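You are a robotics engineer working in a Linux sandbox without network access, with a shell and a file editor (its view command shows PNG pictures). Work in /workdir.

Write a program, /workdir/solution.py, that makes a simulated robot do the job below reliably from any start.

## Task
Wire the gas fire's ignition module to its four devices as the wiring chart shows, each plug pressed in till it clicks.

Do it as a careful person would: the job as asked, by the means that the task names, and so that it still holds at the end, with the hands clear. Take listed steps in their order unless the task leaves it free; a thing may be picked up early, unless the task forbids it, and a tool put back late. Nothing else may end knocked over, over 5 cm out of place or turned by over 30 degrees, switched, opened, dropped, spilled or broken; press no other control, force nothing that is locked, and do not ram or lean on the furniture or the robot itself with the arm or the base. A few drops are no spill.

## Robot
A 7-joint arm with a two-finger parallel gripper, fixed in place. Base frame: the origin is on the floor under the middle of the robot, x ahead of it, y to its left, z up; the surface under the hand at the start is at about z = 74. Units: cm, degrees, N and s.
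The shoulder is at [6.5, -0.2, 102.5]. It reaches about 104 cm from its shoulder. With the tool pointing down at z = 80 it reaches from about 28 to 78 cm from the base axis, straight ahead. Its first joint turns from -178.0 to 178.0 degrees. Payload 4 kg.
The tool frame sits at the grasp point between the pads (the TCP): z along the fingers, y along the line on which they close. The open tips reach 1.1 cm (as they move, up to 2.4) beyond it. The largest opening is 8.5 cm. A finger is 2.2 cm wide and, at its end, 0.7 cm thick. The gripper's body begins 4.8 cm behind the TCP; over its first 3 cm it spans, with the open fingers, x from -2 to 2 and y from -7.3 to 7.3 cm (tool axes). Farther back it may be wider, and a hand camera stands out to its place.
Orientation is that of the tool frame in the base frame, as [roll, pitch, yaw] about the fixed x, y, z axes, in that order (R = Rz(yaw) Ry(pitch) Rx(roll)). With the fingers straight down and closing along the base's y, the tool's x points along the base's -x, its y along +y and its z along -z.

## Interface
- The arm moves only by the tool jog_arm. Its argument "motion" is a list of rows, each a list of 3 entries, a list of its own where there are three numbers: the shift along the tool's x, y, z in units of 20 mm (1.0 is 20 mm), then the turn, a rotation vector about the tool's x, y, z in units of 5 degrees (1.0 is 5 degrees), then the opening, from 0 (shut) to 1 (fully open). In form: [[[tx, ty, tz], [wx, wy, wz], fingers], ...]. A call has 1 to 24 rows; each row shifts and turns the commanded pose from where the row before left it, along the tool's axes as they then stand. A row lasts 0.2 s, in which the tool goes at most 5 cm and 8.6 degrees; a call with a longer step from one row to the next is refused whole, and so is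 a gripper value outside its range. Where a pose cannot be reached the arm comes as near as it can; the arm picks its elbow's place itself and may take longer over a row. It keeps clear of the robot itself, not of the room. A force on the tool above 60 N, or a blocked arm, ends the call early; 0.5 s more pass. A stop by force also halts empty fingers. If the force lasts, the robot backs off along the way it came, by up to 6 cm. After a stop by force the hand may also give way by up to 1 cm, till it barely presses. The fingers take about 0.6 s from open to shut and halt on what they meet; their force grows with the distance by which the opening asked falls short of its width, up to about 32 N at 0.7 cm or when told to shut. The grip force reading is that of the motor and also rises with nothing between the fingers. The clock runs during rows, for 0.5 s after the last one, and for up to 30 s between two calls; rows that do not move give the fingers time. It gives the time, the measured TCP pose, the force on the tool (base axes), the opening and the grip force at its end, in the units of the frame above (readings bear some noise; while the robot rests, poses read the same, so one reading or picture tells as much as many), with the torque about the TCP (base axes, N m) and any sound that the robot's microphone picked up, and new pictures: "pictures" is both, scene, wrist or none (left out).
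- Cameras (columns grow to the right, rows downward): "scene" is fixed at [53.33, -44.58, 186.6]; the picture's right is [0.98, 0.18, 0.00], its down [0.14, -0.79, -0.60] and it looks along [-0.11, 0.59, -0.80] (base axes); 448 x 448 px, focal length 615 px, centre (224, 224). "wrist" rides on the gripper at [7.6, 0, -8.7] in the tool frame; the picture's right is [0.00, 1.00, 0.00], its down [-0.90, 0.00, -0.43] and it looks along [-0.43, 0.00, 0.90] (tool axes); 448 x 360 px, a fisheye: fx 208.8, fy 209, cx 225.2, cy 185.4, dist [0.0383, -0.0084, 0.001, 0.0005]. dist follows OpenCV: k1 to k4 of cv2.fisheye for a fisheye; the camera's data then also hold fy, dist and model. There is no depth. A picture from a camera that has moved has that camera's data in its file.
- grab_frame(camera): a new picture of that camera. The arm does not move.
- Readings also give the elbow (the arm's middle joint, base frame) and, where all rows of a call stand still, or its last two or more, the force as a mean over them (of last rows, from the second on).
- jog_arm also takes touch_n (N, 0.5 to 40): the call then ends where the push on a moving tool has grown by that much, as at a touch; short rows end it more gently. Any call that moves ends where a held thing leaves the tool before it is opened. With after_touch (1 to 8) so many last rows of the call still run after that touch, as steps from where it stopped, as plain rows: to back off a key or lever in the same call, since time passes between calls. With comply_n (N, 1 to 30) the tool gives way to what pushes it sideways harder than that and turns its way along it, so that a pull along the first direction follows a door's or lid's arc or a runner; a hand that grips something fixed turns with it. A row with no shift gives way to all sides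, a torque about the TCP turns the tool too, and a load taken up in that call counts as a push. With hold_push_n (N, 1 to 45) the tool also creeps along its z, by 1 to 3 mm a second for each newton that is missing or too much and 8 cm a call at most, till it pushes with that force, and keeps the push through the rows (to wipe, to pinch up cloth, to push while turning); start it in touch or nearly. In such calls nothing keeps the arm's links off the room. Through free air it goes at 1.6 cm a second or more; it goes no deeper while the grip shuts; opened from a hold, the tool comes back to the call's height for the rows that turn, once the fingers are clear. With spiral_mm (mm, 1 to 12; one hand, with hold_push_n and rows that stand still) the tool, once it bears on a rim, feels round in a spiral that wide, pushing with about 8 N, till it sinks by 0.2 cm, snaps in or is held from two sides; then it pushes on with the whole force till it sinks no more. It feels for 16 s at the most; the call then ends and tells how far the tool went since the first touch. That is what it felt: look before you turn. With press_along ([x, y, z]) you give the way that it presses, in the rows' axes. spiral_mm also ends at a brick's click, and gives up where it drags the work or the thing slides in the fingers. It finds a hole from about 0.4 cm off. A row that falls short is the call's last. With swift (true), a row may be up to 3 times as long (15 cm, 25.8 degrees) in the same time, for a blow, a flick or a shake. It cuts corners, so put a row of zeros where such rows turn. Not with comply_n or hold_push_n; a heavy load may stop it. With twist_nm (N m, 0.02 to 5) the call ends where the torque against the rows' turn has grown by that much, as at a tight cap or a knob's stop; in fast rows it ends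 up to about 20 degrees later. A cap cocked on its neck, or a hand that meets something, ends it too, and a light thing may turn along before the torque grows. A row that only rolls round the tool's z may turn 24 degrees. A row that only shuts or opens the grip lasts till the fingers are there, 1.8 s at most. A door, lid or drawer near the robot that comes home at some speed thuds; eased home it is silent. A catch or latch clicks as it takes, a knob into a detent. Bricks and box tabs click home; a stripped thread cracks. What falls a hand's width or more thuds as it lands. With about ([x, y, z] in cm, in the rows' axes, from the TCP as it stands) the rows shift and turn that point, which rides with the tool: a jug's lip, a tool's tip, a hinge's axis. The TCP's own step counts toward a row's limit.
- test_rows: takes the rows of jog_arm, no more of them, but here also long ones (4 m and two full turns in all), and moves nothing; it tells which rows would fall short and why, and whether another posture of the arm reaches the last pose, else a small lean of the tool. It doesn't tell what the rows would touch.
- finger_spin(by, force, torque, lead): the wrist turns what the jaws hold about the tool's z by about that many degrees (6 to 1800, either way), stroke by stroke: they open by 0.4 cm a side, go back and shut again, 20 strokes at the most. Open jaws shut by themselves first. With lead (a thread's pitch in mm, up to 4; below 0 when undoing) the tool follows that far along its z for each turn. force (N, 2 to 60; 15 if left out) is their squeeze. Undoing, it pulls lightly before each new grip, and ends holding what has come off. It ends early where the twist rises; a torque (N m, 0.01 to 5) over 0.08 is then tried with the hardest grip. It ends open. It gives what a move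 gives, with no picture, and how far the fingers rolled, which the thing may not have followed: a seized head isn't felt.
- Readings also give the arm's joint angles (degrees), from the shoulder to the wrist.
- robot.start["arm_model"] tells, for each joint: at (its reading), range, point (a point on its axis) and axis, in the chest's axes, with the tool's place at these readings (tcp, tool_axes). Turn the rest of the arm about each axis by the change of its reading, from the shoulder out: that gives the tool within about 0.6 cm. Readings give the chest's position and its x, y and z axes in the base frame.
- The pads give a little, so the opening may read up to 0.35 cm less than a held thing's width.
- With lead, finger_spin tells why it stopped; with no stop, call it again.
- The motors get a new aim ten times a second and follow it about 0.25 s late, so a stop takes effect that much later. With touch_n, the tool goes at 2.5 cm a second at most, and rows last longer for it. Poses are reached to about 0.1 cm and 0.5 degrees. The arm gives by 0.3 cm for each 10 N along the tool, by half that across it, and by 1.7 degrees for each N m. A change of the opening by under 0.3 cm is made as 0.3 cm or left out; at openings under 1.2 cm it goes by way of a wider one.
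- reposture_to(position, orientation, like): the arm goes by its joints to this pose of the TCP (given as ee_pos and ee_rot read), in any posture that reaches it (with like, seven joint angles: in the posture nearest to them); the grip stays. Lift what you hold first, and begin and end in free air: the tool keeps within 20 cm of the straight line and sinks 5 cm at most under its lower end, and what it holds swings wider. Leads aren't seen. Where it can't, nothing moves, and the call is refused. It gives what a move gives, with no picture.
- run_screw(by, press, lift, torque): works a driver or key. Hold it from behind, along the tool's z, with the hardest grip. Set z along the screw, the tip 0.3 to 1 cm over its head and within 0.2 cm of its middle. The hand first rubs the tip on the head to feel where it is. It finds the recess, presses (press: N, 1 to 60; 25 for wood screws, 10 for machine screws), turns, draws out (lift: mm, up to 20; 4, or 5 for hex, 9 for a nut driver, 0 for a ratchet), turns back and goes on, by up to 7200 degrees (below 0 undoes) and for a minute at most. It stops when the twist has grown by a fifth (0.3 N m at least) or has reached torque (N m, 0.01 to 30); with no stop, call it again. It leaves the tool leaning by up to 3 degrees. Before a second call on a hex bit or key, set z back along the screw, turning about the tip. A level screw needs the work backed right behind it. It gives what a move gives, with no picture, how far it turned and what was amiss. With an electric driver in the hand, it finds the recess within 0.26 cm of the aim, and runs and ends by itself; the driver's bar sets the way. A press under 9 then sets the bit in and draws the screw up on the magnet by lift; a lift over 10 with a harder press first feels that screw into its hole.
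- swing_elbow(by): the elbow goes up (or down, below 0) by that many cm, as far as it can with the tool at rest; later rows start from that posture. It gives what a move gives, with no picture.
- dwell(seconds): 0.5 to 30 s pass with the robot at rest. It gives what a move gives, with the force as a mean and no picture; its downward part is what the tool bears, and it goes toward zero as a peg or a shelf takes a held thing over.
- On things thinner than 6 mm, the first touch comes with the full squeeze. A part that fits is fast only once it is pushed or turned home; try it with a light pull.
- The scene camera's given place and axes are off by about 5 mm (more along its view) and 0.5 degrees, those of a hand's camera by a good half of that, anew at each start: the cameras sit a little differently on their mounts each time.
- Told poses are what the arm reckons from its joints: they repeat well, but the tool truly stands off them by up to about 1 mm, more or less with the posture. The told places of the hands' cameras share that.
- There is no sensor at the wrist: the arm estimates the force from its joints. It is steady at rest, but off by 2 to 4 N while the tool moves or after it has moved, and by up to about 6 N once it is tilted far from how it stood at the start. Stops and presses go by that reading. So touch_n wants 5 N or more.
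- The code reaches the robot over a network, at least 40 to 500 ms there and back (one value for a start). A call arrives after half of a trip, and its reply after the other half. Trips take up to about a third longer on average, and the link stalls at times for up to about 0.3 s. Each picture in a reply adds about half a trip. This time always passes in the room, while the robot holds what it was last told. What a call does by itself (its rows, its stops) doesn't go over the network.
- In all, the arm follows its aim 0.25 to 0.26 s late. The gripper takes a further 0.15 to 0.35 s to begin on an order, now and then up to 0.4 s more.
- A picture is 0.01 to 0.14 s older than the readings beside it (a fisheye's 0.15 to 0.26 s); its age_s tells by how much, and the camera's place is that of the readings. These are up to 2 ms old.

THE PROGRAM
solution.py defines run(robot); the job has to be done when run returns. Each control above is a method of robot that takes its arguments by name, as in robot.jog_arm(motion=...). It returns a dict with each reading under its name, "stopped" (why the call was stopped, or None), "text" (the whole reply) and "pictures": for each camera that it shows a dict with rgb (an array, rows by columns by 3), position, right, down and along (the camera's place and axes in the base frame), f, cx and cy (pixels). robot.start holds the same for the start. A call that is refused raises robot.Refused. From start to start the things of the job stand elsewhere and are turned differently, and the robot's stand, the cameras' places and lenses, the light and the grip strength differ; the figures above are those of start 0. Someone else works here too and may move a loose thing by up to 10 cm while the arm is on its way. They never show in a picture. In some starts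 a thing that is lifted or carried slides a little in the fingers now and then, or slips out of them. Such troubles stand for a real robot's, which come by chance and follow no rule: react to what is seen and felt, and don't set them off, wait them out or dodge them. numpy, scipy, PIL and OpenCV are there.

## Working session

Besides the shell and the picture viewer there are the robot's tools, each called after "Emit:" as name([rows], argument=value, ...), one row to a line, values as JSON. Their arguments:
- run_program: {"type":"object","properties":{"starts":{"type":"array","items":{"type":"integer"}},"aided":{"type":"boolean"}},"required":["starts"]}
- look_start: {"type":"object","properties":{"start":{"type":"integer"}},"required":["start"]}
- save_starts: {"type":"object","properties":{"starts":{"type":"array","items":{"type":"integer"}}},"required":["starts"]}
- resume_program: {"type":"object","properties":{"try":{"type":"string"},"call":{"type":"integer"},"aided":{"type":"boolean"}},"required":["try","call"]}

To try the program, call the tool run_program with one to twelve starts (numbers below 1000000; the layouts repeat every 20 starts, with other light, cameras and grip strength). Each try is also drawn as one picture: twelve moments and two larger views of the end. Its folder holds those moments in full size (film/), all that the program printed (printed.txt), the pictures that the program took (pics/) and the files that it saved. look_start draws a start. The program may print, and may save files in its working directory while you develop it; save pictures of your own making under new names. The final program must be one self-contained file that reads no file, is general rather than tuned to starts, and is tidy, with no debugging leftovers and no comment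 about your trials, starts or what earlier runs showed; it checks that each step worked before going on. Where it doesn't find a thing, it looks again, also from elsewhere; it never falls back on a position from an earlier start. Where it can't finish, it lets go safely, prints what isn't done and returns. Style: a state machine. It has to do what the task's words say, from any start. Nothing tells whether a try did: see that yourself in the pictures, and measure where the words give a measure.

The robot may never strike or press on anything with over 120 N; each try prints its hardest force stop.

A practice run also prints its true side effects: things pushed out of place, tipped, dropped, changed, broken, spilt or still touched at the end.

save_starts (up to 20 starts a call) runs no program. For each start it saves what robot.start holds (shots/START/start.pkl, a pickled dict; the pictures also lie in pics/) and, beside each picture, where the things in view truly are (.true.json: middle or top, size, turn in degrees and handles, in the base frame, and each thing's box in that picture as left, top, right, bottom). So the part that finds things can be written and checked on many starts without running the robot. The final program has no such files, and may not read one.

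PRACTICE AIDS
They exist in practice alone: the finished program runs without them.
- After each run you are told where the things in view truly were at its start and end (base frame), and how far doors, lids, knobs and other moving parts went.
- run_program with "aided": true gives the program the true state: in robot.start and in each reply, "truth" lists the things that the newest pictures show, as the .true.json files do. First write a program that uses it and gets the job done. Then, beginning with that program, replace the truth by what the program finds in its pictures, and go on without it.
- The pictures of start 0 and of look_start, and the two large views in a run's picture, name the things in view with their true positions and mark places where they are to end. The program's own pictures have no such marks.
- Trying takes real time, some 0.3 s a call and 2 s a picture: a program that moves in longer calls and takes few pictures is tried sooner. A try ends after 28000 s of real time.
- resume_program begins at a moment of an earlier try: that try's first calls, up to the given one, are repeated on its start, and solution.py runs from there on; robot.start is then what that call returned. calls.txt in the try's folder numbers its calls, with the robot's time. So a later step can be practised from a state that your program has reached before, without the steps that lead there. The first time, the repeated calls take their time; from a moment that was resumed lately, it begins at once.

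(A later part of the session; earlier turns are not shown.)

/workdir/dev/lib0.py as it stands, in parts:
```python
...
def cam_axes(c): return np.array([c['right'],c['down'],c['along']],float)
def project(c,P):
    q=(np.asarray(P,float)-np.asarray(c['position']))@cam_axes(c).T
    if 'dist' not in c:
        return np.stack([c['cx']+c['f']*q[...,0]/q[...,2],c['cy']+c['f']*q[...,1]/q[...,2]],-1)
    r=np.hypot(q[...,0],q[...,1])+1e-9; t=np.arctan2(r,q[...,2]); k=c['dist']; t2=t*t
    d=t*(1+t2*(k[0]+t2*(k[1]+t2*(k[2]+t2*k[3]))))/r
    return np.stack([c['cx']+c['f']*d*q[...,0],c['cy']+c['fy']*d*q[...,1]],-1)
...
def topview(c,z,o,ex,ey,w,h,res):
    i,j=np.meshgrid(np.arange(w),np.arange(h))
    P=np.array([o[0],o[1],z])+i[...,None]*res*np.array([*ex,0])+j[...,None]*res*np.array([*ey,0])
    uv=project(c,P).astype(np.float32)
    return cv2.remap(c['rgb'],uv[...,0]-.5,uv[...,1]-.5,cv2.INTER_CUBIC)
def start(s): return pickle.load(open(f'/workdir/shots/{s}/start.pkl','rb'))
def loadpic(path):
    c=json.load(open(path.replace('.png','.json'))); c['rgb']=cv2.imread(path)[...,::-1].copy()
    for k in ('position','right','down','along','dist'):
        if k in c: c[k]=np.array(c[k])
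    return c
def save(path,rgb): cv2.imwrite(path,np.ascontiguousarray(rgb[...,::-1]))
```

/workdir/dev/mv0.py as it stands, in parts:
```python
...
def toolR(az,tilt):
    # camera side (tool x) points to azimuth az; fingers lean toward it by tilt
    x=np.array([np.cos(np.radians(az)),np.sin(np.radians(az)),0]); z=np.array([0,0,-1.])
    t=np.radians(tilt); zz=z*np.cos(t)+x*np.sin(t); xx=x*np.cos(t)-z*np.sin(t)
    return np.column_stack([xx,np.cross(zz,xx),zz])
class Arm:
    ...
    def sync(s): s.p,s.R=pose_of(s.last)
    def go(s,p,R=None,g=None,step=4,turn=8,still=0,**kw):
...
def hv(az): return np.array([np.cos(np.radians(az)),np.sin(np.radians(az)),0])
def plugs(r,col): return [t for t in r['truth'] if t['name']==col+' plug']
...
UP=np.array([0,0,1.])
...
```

Emit:
run_program(starts=[2], aided=true)

```text
start 2: the program ran to its end; ended at 44 s after 29 calls; force stops 0; side effects: gc yellow plug a is still touched; picture: runs/006_start2/film.png
truly, at the start (base frame, cm): red lead middle [56.8, -20.7, 74.3]; red plug middle [46.7, -15.1, 74.6], turned -90.0 degrees; red plug middle [46.6, -26.1, 74.6], turned -90.0 degrees; blue lead middle [62.2, -1.6, 74.3]; blue plug middle [52.1, 4.1, 74.6], turned -91.0 degrees; blue plug middle [51.9, -6.9, 74.6], turned -91.0 degrees; yellow lead middle [58.6, 11.8, 74.3]; yellow plug middle [51.2, 20.7, 74.6], turned -112.0 degrees; yellow plug middle [47.1, 10.5, 74.6], turned -112.0 degrees; green lead middle [60.1, -28.3, 74.4]; green plug middle [51.3, -20.9, 74.6], turned -102.0 degrees; green plug middle [49.1, -31.6, 74.6], turned -102.0 degrees
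truly, at the end (base frame, cm): red lead middle [56.8, -20.7, 74.3]; red plug middle [46.7, -15.1, 74.6], turned -90.0 degrees; red plug middle [46.6, -26.1, 74.6], turned -90.0 degrees; blue lead middle [62.2, -1.6, 74.3]; blue plug middle [52.1, 4.1, 74.6], turned -91.0 degrees; blue plug middle [51.9, -6.9, 74.6], turned -91.0 degrees; yellow lead middle [34.7, 5.2, 83.2]; yellow plug middle [31.3, 12.5, 79.0], turned -137.0 degrees; yellow plug middle [43.6, 8.2, 75.1], turned -139.0 degrees; green lead middle [60.1, -28.3, 74.4]; green plug middle [51.3, -20.9, 74.6], turned -102.0 degrees; green plug middle [49.1, -31.6, 74.6], turned -102.0 degrees
err [-0.02 -0.06 -0.05] 0.32 F [-0.1, 0.8, -1.1] w 1.27 36.7 J [ 74  31  13 136  47  35  28] None []
   truth [([31.3, 12.3, 80.9], -137.0, 0), ([43.6, 8.2, 75.1], -140.0, 73)]
go [30.17 13.67 81.51] err [ 0.01 -0.02 -0.06] 0.39 F [0.3, 1.4, -0.6] w 1.27 36.9 J [ 75  33  15 136  47  33  27] None []
   truth [([31.3, 12.3, 80.1], -137.0, 0), ([43.6, 8.2, 75.1], -140.0, 73)]
go [30.17 13.67 81.31] err [ 0.01  0.11 -0.03] 0.22 F [-0.6, 3.7, -0.1] w 1.27 37.0 J [ 75  33  15 136  47  32  27] None []
   truth [([31.3, 12.5, 79.9], -137.0, 1), ([43.6, 8.2, 75.1], -140.0, 73)]
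go [30.17 13.67 81.11] err [-0.01  0.1   0.05] 0.28 F [0.3, 3.6, 1.3] w 1.27 36.7 J [ 76  33  15 136  47  32  26] None []
   truth [([31.3, 12.5, 79.8], -137.0, 0), ([43.6, 8.2, 75.1], -139.0, 73)]
go [30.17 13.67 80.91] err [-0.01  0.09  0.1 ] 0.4 F [0.4, 3.8, 4.4] w 1.27 37.1 J [ 76  34  16 136  48  32  26] None []
   truth [([31.3, 12.5, 79.6], -137.0, 0), ([43.6, 8.2, 75.1], -139.0, 73)]
go [30.17 13.67 80.71] err [-0.01  0.1   0.21] 0.45 F [0.2, 4.1, 7.2] w 1.27 36.8 J [ 76  34  16 136  48  32  26] None []
   truth [([31.3, 12.5, 79.5], -137.0, 0), ([43.6, 8.2, 75.1], -139.0, 73)]
go [30.17 13.67 80.51] err [-0.01  0.11  0.31] 0.46 F [0.2, 5.2, 8.6] w 1.27 36.6 J [ 76  34  16 136  48  31  25] None []
   truth [([31.3, 12.5, 79.4], -137.0, 0), ([43.6, 8.2, 75.1], -139.0, 73)]
go [30.17 13.67 80.31] err [-0.02  0.12  0.21] 0.4 F [0.6, 4.8, 7.5] w 1.27 36.9 J [ 76  34  16 136  48  31  25] None ['heard: snap']
   truth [([31.3, 12.5, 79.1], -137.0, 0), ([43.6, 8.2, 75.1], -139.0, 73)]
go [30.17 13.67 80.11] err [-0.02  0.12  0.32] 0.57 F [0.4, 5.2, 11.4] w 1.27 37.0 J [ 76  35  16 136  48  31  24] None []
   truth [([31.3, 12.5, 79.0], -137.0, 0), ([43.6, 8.2, 75.1], -139.0, 73)]
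go [30.17 13.67 79.91] err [-0.02  0.13  0.51] 0.66 F [-1.9, 6.1, 17.6] w 1.27 36.9 J [ 76  35  16 136  48  31  25] None []
   truth [([31.3, 12.5, 79.0], -137.0, 0), ([43.6, 8.2, 75.1], -139.0, 73)]
go [30.17 13.67 79.71] err [-0.02  0.13  0.71] 0.73 F [-1.8, 6.4, 23.9] w 1.27 36.8 J [ 76  35  16 136  48  31  24] None []
   truth [([31.3, 12.5, 79.0], -137.0, 0), ([43.6, 8.2, 75.1], -139.0, 73)]
go [30.17 13.67 79.51] err [-0.02  0.13  0.91] 0.72 F [-1.8, 6.4, 30.0] w 1.27 37.2 J [ 76  35  16 136  48  31  24] None []
   truth [([31.3, 12.5, 79.0], -137.0, 0), ([43.6, 8.2, 75.1], -139.0, 73)]
go [30.17 13.67 79.51] err [-0.03  0.13  0.91] 0.82 F [-1.9, 6.4, 30.0] w 1.27 36.3 J [ 77  35  16 136  48  31  24] None []
```

```bash
cd /workdir; head -32 runs/006_start2/printed.txt | cut -c1-170 | tail -28; ls runs/006_start2/pics/*.png | xargs -n1 basename | tr '\n' ' '
```

```text
go [51.2 20.7 78.1] err [0.06 0.   0.02] 0.44 F [0.4, 0.2, -1.4] w 1.27 35.9 J [ 16  45 -15  95  16  42 120] None []
go [47.  23.  77.5] err [ 0.02 -0.02 -0.05] 0.35 F [0.0, -0.6, -0.5] w 1.33 37.2 J [ 32  42   4 101  -4  37  65] None []
go [47.   30.   77.15] err [ 0.01 -0.02 -0.05] 0.35 F [0.5, 0.2, -1.1] w 1.33 37.1 J [39 46  4 93 -4 41 58] None []
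   truth [([47.0, 29.7, 75.1], -180.0, 90), ([46.9, 10.4, 74.6], -118.0, 90)]
go [47.   30.   76.65] err [ 0.06 -0.01  0.  ] 0.37 F [-0.1, 0.2, 0.9] w 1.33 36.8 J [39 46  4 93 -4 41 58] None []
go [47.   30.   76.65] err [ 0.02 -0.03 -0.07] 0.37 F [-0.1, 0.3, -0.6] w 4.28 0.0 J [39 46  4 93 -4 40 58] None []
   truth [([47.3, 29.5, 74.6], -137.0, 90), ([46.7, 10.5, 74.6], -102.0, 90)]
go [47.   30.   82.65] err [ 0.03 -0.02 -0.01] 0.37 F [0.3, 1.0, -1.2] w 4.28 0.1 J [39 40  4 91 -3 48 57] None []
   truth [([47.3, 29.5, 74.6], -137.0, 90), ([46.7, 10.5, 74.6], -102.0, 90)]
go [48.26 28.47 81.38] err [ 0.04 -0.04  0.02] 0.24 F [0.2, -1.4, -0.5] w 3.0 0.1 J [ -6  70 -32  68 -18  77 127] None []
go [48.26 28.47 76.38] err [-0.   -0.06 -0.01] 0.21 F [0.1, -1.2, 0.3] w 3.0 0.1 J [ -5  75 -31  67 -17  75 129] None []
go [48.26 28.47 76.38] err [-0.   -0.06  0.  ] 0.21 F [0.2, -1.3, 0.3] w 1.27 37.0 J [ -5  75 -31  67 -17  75 129] None []
   truth [([47.3, 29.5, 74.7], -137.0, 90), ([46.7, 10.5, 74.6], -102.0, 90)]
tip [0.7581839  0.         4.22669886]
go [48.26 28.47 83.38] err [-0.   -0.02 -0.02] 0.21 F [1.2, -0.9, 0.7] w 1.27 36.7 J [ -6  68 -32  69 -20  78 126] None []
   truth [([47.3, 29.5, 81.6], -137.0, 90), ([46.7, 10.5, 74.6], -93.0, 90)]
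go [42. 15. 86.] err [-0.04  0.01 -0.01] 0.34 F [1.7, 0.5, -0.8] w 1.27 36.4 J [ 59  30  14 120  42  41  52] None []
   truth [([43.1, 13.7, 84.6], -137.0, 0), ([45.3, 8.4, 75.3], -46.0, 64)]
go [30.17 13.67 84.31] err [-0.04 -0.04 -0.02] 0.28 F [1.7, 0.6, -1.9] w 1.27 36.7 J [ 73  27  12 135  44  39  32] None []
   truth [([31.3, 12.3, 82.9], -137.0, 0), ([43.6, 8.2, 75.1], -139.0, 73)]
go [30.17 13.67 82.31] err [-0.02 -0.06 -0.05] 0.32 F [-0.1, 0.8, -1.1] w 1.27 36.7 J [ 74  31  13 136  47  35  28] None []
   truth [([31.3, 12.3, 80.9], -137.0, 0), ([43.6, 8.2, 75.1], -140.0, 73)]
go [30.17 13.67 81.51] err [ 0.01 -0.02 -0.06] 0.39 F [0.3, 1.4, -0.6] w 1.27 36.9 J [ 75  33  15 136  47  33  27] None []
   truth [([31.3, 12.3, 80.1], -137.0, 0), ([43.6, 8.2, 75.1], -140.0, 73)]
go [30.17 13.67 81.31] err [ 0.01  0.11 -0.03] 0.22 F [-0.6, 3.7, -0.1] w 1.27 37.0 J [ 75  33  15 136  47  32  27] None []
   truth [([31.3, 12.5, 79.9], -137.0, 1), ([43.6, 8.2, 75.1], -140.0, 73)]
go [30.17 13.67 81.11] err [-0.01  0.1   0.05] 0.28 F [0.3, 3.6, 1.3] w 1.27 36.7 J [ 76  33  15 136  47  32  26] None []
   truth [([31.3, 12.5, 79.8], -137.0, 0), ([43.6, 8.2, 75.1], -139.0, 73)]
000_scene.png 000_wrist.png 011_scene.png 011_wrist.png 014_scene.png 014_wrist.png 015_wrist.png 017_scene.png 019_scene.png 019_wrist.png 020_wrist.png 033_wrist.png 
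```

View /workdir/runs/006_start2/film.png

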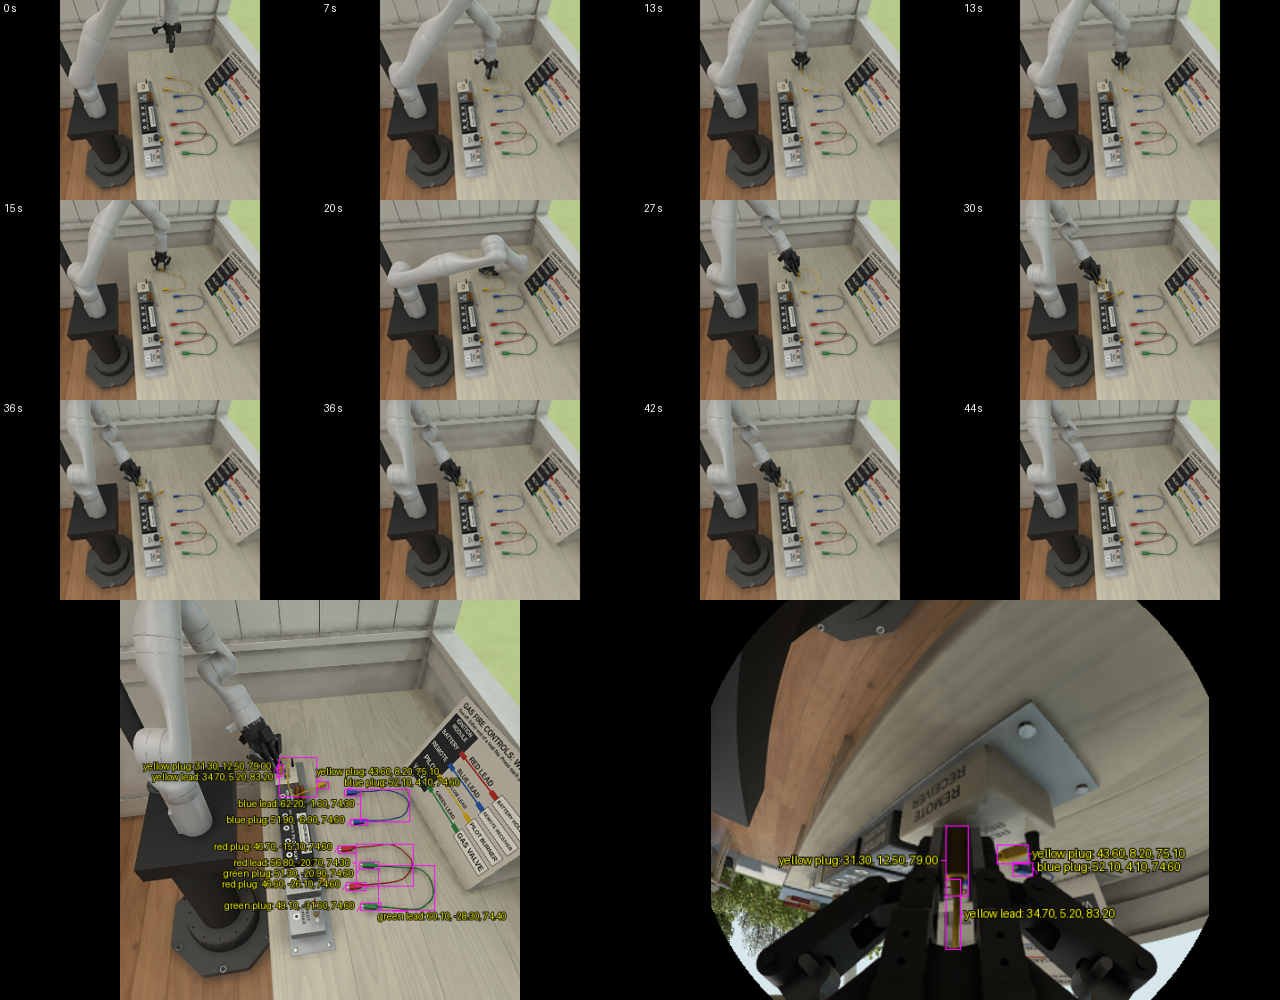

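```bash
cd /workdir; python3 - <<'EOF'
import cv2,numpy as np
d='runs/006_start2/pics/'
a=[cv2.resize(cv2.imread(d+f'{n:03d}_scene.png')[100:250,150:337],(448,360),interpolation=cv2.INTER_CUBIC) for n in (11,14,17,19)]
b=[cv2.imread(d+f'{n:03d}_wrist.png') for n in (11,15,19,20)]
cv2.imwrite('v/a.png',np.vstack([np.hstack(a),np.hstack(b)]))
EOF
```

```text
(no output)
```

View /workdir/v/a.png

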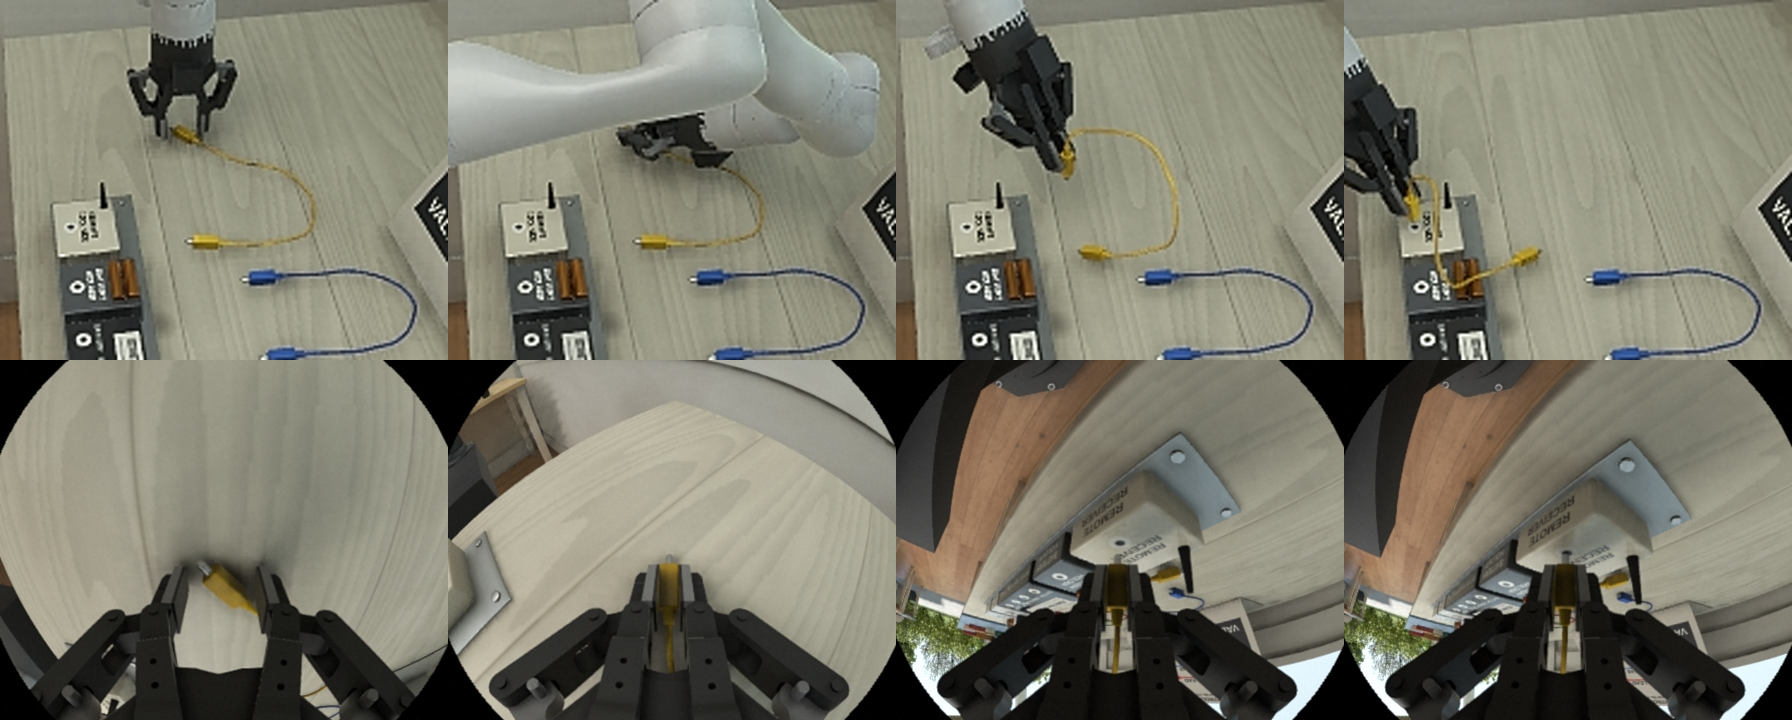

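```bash
cd /workdir; cat >> dev/mv0.py <<'EOF'
def path(s,poses,g=None,still=0,**kw):
    if g is not None: s.g=g
    rows=[]; p0,R0=s.p,s.R
    for p,R in poses:
        w=Rot.from_matrix(R0.T@R).as_rotvec()
        rows.append([list(map(float,R0.T@(p-p0)/2)),list(map(float,np.degrees(w)/5)),float(s.g)]); p0,R0=p,R
    rows+=[[[0,0,0],[0,0,0],float(s.g)]]*still
    s.last=s.r.jog_arm(motion=rows,**kw); s.p,s.R=p0,R0
    if s.last['stopped']: s.sync(); print(s.last['stopped'])
    return s.last
Arm.path=path
EOF
cat > dev/e3.py <<'EOF'
def near(r,col,q):
    t=min(plugs(r,col),key=lambda t:np.linalg.norm(t['centre']-q)); print('   ->',t['centre'],t['yaw'],t['tilt'],t['foot_top_z']); return t
def run(robot):
    a=Arm(robot); col='yellow'
    a.last=robot.reposture_to(position=[48,20,88],orientation=list(map(float,Rot.from_matrix(toolR(150,0)).as_euler('xyz',degrees=True))),like=[0,30,0,100,0,50,100]); a.sync()
    t=plugs(robot.start,col)[0]
    for q,g in (([50,21,74.65],.2),([47,26,74.65],.2),([47,32,74.65],.2),([47,26,74.65],.25)):
        q=np.array(q)
        c=np.array(t['centre']); az=(t['yaw']-90)%360
        a.go(c+UP*8,toolR(az,0),g=.35)
        a.go(c+UP*2.0+hv(az)*.6,g=.35,still=2)
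        r=a.go(None,g=0,still=5)
        a.go(c+UP*3.0)
        az=90
        r=a.go(q+UP*2.5+hv(az)*.6,toolR(az,0))
        r=a.go(q+UP*1.97+hv(az)*.6,step=1,still=2); near(r,col,q)
        r=a.go(None,g=g,still=4); near(r,col,q)
        A=q+hv(az)*-.5; A[2]=74.2
        def at(th): R=toolR(az,th); return A-2.4*R[:,2]+1.1*R[:,0],R
        for ths in ((7,14,21,28),(35,42,49,57)):
            r=a.path([at(th) for th in ths],still=1); near(r,col,q)
        r=a.go(None,still=1,pictures='wrist')
        r=a.go(None,g=0,still=4,pictures='wrist'); near(r,col,q)
        r=a.go(None,g=.6,still=5); r=a.go(a.p+UP*7); t=near(r,col,q)
EOF
cat dev/lib0.py dev/mv0.py dev/e3.py > solution.py
```

```text
(no output)
```

Emit:
run_program(starts=[2], aided=true)

```text
start 2: the program ran to its end; ended at 87 s after 53 calls; force stops 0; side effects: none; picture: runs/007_start2/film.png
truly, at the start (base frame, cm): red lead middle [56.8, -20.7, 74.3]; red plug middle [46.7, -15.1, 74.6], turned -90.0 degrees; red plug middle [46.6, -26.1, 74.6], turned -90.0 degrees; blue lead middle [62.2, -1.6, 74.3]; blue plug middle [52.1, 4.1, 74.6], turned -91.0 degrees; blue plug middle [51.9, -6.9, 74.6], turned -91.0 degrees; yellow lead middle [58.6, 11.8, 74.3]; yellow plug middle [51.2, 20.7, 74.6], turned -112.0 degrees; yellow plug middle [47.1, 10.5, 74.6], turned -112.0 degrees; green lead middle [60.1, -28.3, 74.4]; green plug middle [51.3, -20.9, 74.6], turned -102.0 degrees; green plug middle [49.1, -31.6, 74.6], turned -102.0 degrees
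truly, at the end (base frame, cm): red lead middle [56.8, -20.7, 74.3]; red plug middle [46.7, -15.1, 74.6], turned -90.0 degrees; red plug middle [46.6, -26.1, 74.6], turned -90.0 degrees; blue lead middle [62.2, -1.6, 74.3]; blue plug middle [52.1, 4.1, 74.6], turned -91.0 degrees; blue plug middle [51.9, -6.9, 74.6], turned -91.0 degrees; yellow lead middle [56.5, 15.7, 74.3]; yellow plug middle [47.0, 25.1, 74.6], turned -126.0 degrees; green lead middle [60.1, -28.3, 74.4]; green plug middle [51.3, -20.9, 74.6], turned -102.0 degrees; green plug middle [49.1, -31.6, 74.6], turned -102.0 degrees
one []
   -> [47.0, 32.0, 74.7] -180.0 90 [74.0, 75.3]
go [47.   32.6  76.62] err [0.08 0.04 0.14] 0.3 F [-0.1, -0.4, 0.1] w 1.68 0.1 J [ 29  49 -16  89  18  44  37] None []
   -> [47.1, 32.0, 74.6] -169.0 90 [74.0, 75.3]
   -> [47.1, 31.6, 74.7] -169.0 92 [74.0, 75.4]
   -> [47.0, 31.2, 74.6] -167.0 90 [74.0, 75.3]
go [47.   30.09 76.43] err [0.04 0.   0.2 ] 0.26 F [-0.5, -0.2, 1.8] w 1.68 0.2 J [-32  82 -61 110  21  11  78] None []
go [47.   30.09 76.43] err [0.02 0.   0.2 ] 0.3 F [-0.9, -0.3, 1.4] w 1.33 35.8 J [-32  82 -61 110  21  11  78] None []
   -> [47.0, 31.3, 74.7] 179.0 90 [74.0, 75.3]
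go [47.   30.09 76.43] err [0.02 0.   0.2 ] 0.3 F [-0.8, -0.3, 1.3] w 5.08 0.0 J [-32  82 -61 110  21  11  78] None []
go [47.   30.09 83.43] err [ 0.02 -0.02  0.16] 0.3 F [0.1, -0.4, 0.3] w 5.08 0.1 J [-33  74 -66 112  18  15  74] None []
   -> [47.1, 31.2, 74.6] -139.0 90 [74.0, 75.3]
go [47.1 31.2 82.6] err [0.   0.05 0.16] 0.24 F [0.6, 1.1, -1.7] w 3.0 0.1 J [ 14  48 -40  88  36  57  66] None []
go [46.71 31.65 76.6 ] err [ 0.01 -0.    0.15] 0.17 F [-0.3, 0.5, -1.7] w 3.0 0.0 J [ 17  53 -36  91  39  49  62] None []
go [46.71 31.65 76.6 ] err [ 0.02 -0.    0.17] 0.17 F [-0.2, 0.5, -1.6] w 1.33 36.9 J [ 17  53 -36  91  39  49  62] None []
go [47.1 31.2 77.6] err [ 0.03 -0.02  0.15] 0.17 F [-0.5, 0.3, -0.9] w 1.33 36.8 J [ 16  52 -37  90  38  50  64] None []
go [47.   26.6  77.15] err [0.03 0.   0.2 ] 0.37 F [0.0, 0.7, 0.0] w 1.27 36.7 J [ 16  48 -27  97  29  43  33] None []
go [47.   26.6  76.62] err [0.06 0.   0.2 ] 0.49 F [-0.3, 0.5, -0.2] w 1.27 37.0 J [ 17  48 -26  97  30  42  33] None []
   -> [47.0, 26.0, 74.7] -180.0 90 [74.1, 75.4]
go [47.   26.6  76.62] err [0.06 0.   0.19] 0.3 F [-0.5, 0.8, -0.4] w 2.2 0.1 J [ 17  48 -26  97  30  42  32] None []
   -> [47.1, 26.1, 74.7] -156.0 90 [74.0, 75.3]
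   -> [47.1, 25.6, 74.8] -155.0 94 [74.0, 75.6]
   -> [47.0, 25.1, 74.6] -152.0 90 [74.0, 75.3]
go [47.   24.09 76.43] err [0.01 0.05 0.3 ] 0.4 F [1.5, 0.2, 3.4] w 2.24 0.1 J [-42  85 -64 111  31  20  74] None []
go [47.   24.09 76.43] err [0.06 0.05 0.33] 0.58 F [0.6, -0.6, 3.2] w 1.27 37.2 J [-42  85 -64 111  31  20  74] None []
   -> [47.0, 25.1, 74.7] -179.0 90 [74.0, 75.3]
go [47.   24.09 76.43] err [0.06 0.06 0.26] 0.65 F [1.0, -0.3, 0.1] w 5.08 0.1 J [-41  85 -64 111  31  19  74] None []
go [47.   24.09 83.43] err [-0.04  0.04  0.23] 0.57 F [0.4, -1.7, -0.2] w 5.08 0.1 J [-43  77 -70 112  27  23  70] None []
   -> [47.0, 25.1, 74.6] -126.0 90 [74.0, 75.3]
```

```bash
cd /workdir; grep -e '->' -e stopped runs/007_start2/printed.txt | cut -c1-120; ls runs/007_start2/pics/*.png | xargs -n1 basename | tr '\n' ' '
```

```text
   -> [50.0, 20.9, 74.7] -180.0 90 [74.0, 75.3]
   -> [50.1, 21.0, 74.7] -169.0 90 [74.0, 75.3]
   -> [50.1, 20.6, 74.8] -170.0 95 [73.9, 75.7]
   -> [50.0, 20.3, 74.7] -169.0 90 [74.0, 75.3]
   -> [50.0, 20.4, 74.7] 180.0 90 [74.0, 75.3]
   -> [50.0, 20.5, 74.6] -130.0 90 [74.0, 75.3]
   -> [47.0, 25.9, 74.7] -179.0 90 [74.0, 75.3]
   -> [47.1, 25.8, 74.6] -167.0 90 [74.0, 75.3]
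   -> [47.1, 25.4, 74.8] -168.0 95 [73.9, 75.7]
   -> [47.0, 24.9, 74.6] -168.0 90 [74.0, 75.3]
   -> [47.0, 24.9, 74.7] 180.0 90 [74.0, 75.3]
   -> [47.1, 24.8, 74.6] -134.0 90 [74.0, 75.3]
   -> [47.0, 32.0, 74.7] -180.0 90 [74.0, 75.3]
   -> [47.1, 32.0, 74.6] -169.0 90 [74.0, 75.3]
   -> [47.1, 31.6, 74.7] -169.0 92 [74.0, 75.4]
   -> [47.0, 31.2, 74.6] -167.0 90 [74.0, 75.3]
   -> [47.0, 31.3, 74.7] 179.0 90 [74.0, 75.3]
   -> [47.1, 31.2, 74.6] -139.0 90 [74.0, 75.3]
   -> [47.0, 26.0, 74.7] -180.0 90 [74.1, 75.4]
   -> [47.1, 26.1, 74.7] -156.0 90 [74.0, 75.3]
   -> [47.1, 25.6, 74.8] -155.0 94 [74.0, 75.6]
   -> [47.0, 25.1, 74.6] -152.0 90 [74.0, 75.3]
   -> [47.0, 25.1, 74.7] -179.0 90 [74.0, 75.3]
   -> [47.0, 25.1, 74.6] -126.0 90 [74.0, 75.3]
000_scene.png 000_wrist.png 013_wrist.png 014_wrist.png 030_wrist.png 031_wrist.png 047_wrist.png 048_wrist.png 063_wrist.png 064_wrist.png 
```

```bash
cd /workdir; cat > dev/t.py <<'EOF'
import sys,glob; sys.path.insert(0,'dev')
from lib0 import *
def fix(c):
    A=cam_axes(c); c['position']=c['position']+np.array([0.219,0.13,0.046])@A
    c['right'],c['down'],c['along']=Rot.from_rotvec(np.radians([-0.24,-0.118,-0.019])).as_matrix()@A
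    return c
s=24; ims=[]
for fn in ('003_start2/pics/002','005_start2/pics/002','005_start2/pics/007'):
  c=fix(loadpic(f'runs/{fn}_wrist.png'))
  row=[]
  for v0 in (32,-8):
    i,j=np.meshgrid(np.arange(24*s),np.arange(11*s))
    P=np.stack([31.27+4.4+0*i,-10.08+v0-i/s,85-j/s],-1); uv=project(c,P).astype(np.float32)
    im=cv2.remap(c['rgb'],uv[...,0]-.5,uv[...,1]-.5,cv2.INTER_CUBIC)
    for k in range(0,24,2):
        cv2.putText(im,str(v0-k),(k*s,10),0,.4,(255,0,0))
        for z in range(1,11): cv2.circle(im,(k*s,z*s),1,(255,0,255),-1); cv2.putText(im,str(85-z),(0,z*s),0,.35,(255,0,0))
    row.append(im)
  ims.append(np.hstack(row))
c=fix(loadpic('runs/003_start2/pics/002_wrist.png'))
im=topview(c,77.33,(31.27+9,-10.08+32),(0,-1),(-1,0),1152,14*18,1/18)
for v in range(32,-33,-2):
    for u in range(-4,9,2): cv2.circle(im,((32-v)*18,(9-u)*18),1,(255,0,255),-1)
save('v/a.png',np.vstack(ims+[im]))
EOF
python3 dev/t.py
cat > dev/t2.py <<'EOF'
import sys,glob; sys.path.insert(0,'dev')
from lib0 import *
for s in range(20):
    c=start(s)['pictures']['wrist']; t=json.load(open(f'shots/{s}/pics/000_wrist.true.json'))['things']
    im=c['rgb'].astype(np.float32); out={}
    B=pickle.load(open('dev/boards.pkl','rb'))[s]
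    for x in t:
        if 'plug' in x['name'] and 'box' in x:
            uv=np.round(project(c,np.array(x['centre'])+[0,0,.3])-.5).astype(int)
            if not(2<uv[0]<445 and 2<uv[1]<357): continue
            pa=im[uv[1]-2:uv[1]+3,uv[0]-2:uv[0]+3].reshape(-1,3); p=pa[np.argmax(pa.max(1)-pa.min(1))]
            if x['name'][0] not in out or np.ptp(p)>np.ptp(out[x['name'][0]]): out[x['name'][0]]=p.astype(int)
    px=im[20:200,60:390].reshape(-1,3); sat=np.ptp(px,axis=1)/(px.max(1)+1); m=(sat<.3)&(px.max(1)>100)
    print(s,np.median(px[m],0),{k:tuple(map(int,v)) for k,v in out.items()})
EOF
python3 dev/t2.py
```

```text
0 [156. 153. 138.] {'r': (157, 62, 55), 'b': (54, 83, 145), 'y': (188, 158, 50)}
1 [158. 152. 134.] {'r': (152, 57, 50), 'b': (53, 85, 148), 'y': (184, 149, 43), 'g': (56, 107, 64)}
2 [164. 161. 143.] {'r': (166, 71, 64), 'b': (62, 94, 161), 'y': (186, 156, 44), 'g': (67, 127, 79)}
3 [145. 140. 120.] {'r': (153, 61, 54), 'b': (58, 83, 141), 'y': (170, 139, 35), 'g': (63, 117, 73)}
4 [166. 164. 148.] {'r': (180, 65, 61), 'b': (66, 105, 183), 'y': (189, 160, 49), 'g': (79, 157, 99)}
5 [218. 218. 208.] {'r': (219, 88, 84), 'b': (78, 119, 203), 'y': (233, 201, 82), 'g': (79, 169, 108)}
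6 [153. 157. 143.] {'r': (153, 63, 57), 'b': (48, 83, 150), 'y': (177, 154, 45), 'g': (64, 124, 79)}
7 [151. 157. 152.] {'r': (148, 67, 66), 'b': (55, 88, 162), 'y': (172, 152, 51), 'g': (72, 127, 91)}
8 [157. 155. 139.] {'r': (159, 54, 49), 'b': (49, 84, 155), 'y': (187, 158, 41), 'g': (56, 128, 73)}
9 [201. 195. 169.] {'r': (196, 82, 70), 'b': (67, 105, 177), 'y': (234, 199, 70), 'g': (86, 151, 91)}
10 [181. 180. 160.] {'r': (168, 64, 56), 'b': (57, 94, 161), 'y': (183, 158, 59), 'g': (57, 134, 76)}
11 [163. 151. 123.] {'r': (175, 62, 52), 'b': (51, 81, 137), 'y': (198, 157, 45), 'g': (75, 126, 74)}
12 [162. 149. 124.] {'r': (153, 56, 48), 'b': (52, 78, 125), 'y': (157, 126, 42), 'g': (66, 129, 70)}
13 [168. 162. 140.] {'r': (180, 64, 57), 'b': (51, 81, 141), 'y': (198, 162, 53), 'g': (62, 136, 79)}
14 [170. 161. 140.] {'r': (189, 71, 63), 'b': (70, 103, 173), 'y': (215, 173, 51), 'g': (72, 121, 74)}
15 [165. 151. 133.] {'r': (170, 57, 50), 'b': (51, 79, 140), 'y': (188, 146, 36), 'g': (56, 123, 69)}
16 [166. 156. 140.] {'r': (187, 69, 64), 'b': (64, 87, 142), 'g': (70, 137, 85)}
17 [182. 172. 147.] {'r': (176, 61, 53), 'b': (52, 84, 142), 'y': (187, 155, 58), 'g': (64, 141, 77)}
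18 [152. 145. 125.] {'r': (149, 56, 48), 'b': (52, 81, 141), 'y': (181, 146, 37), 'g': (57, 101, 59)}
19 [151. 154. 139.] {'r': (160, 55, 49), 'b': (57, 93, 158), 'y': (198, 172, 55), 'g': (58, 124, 75)}
```

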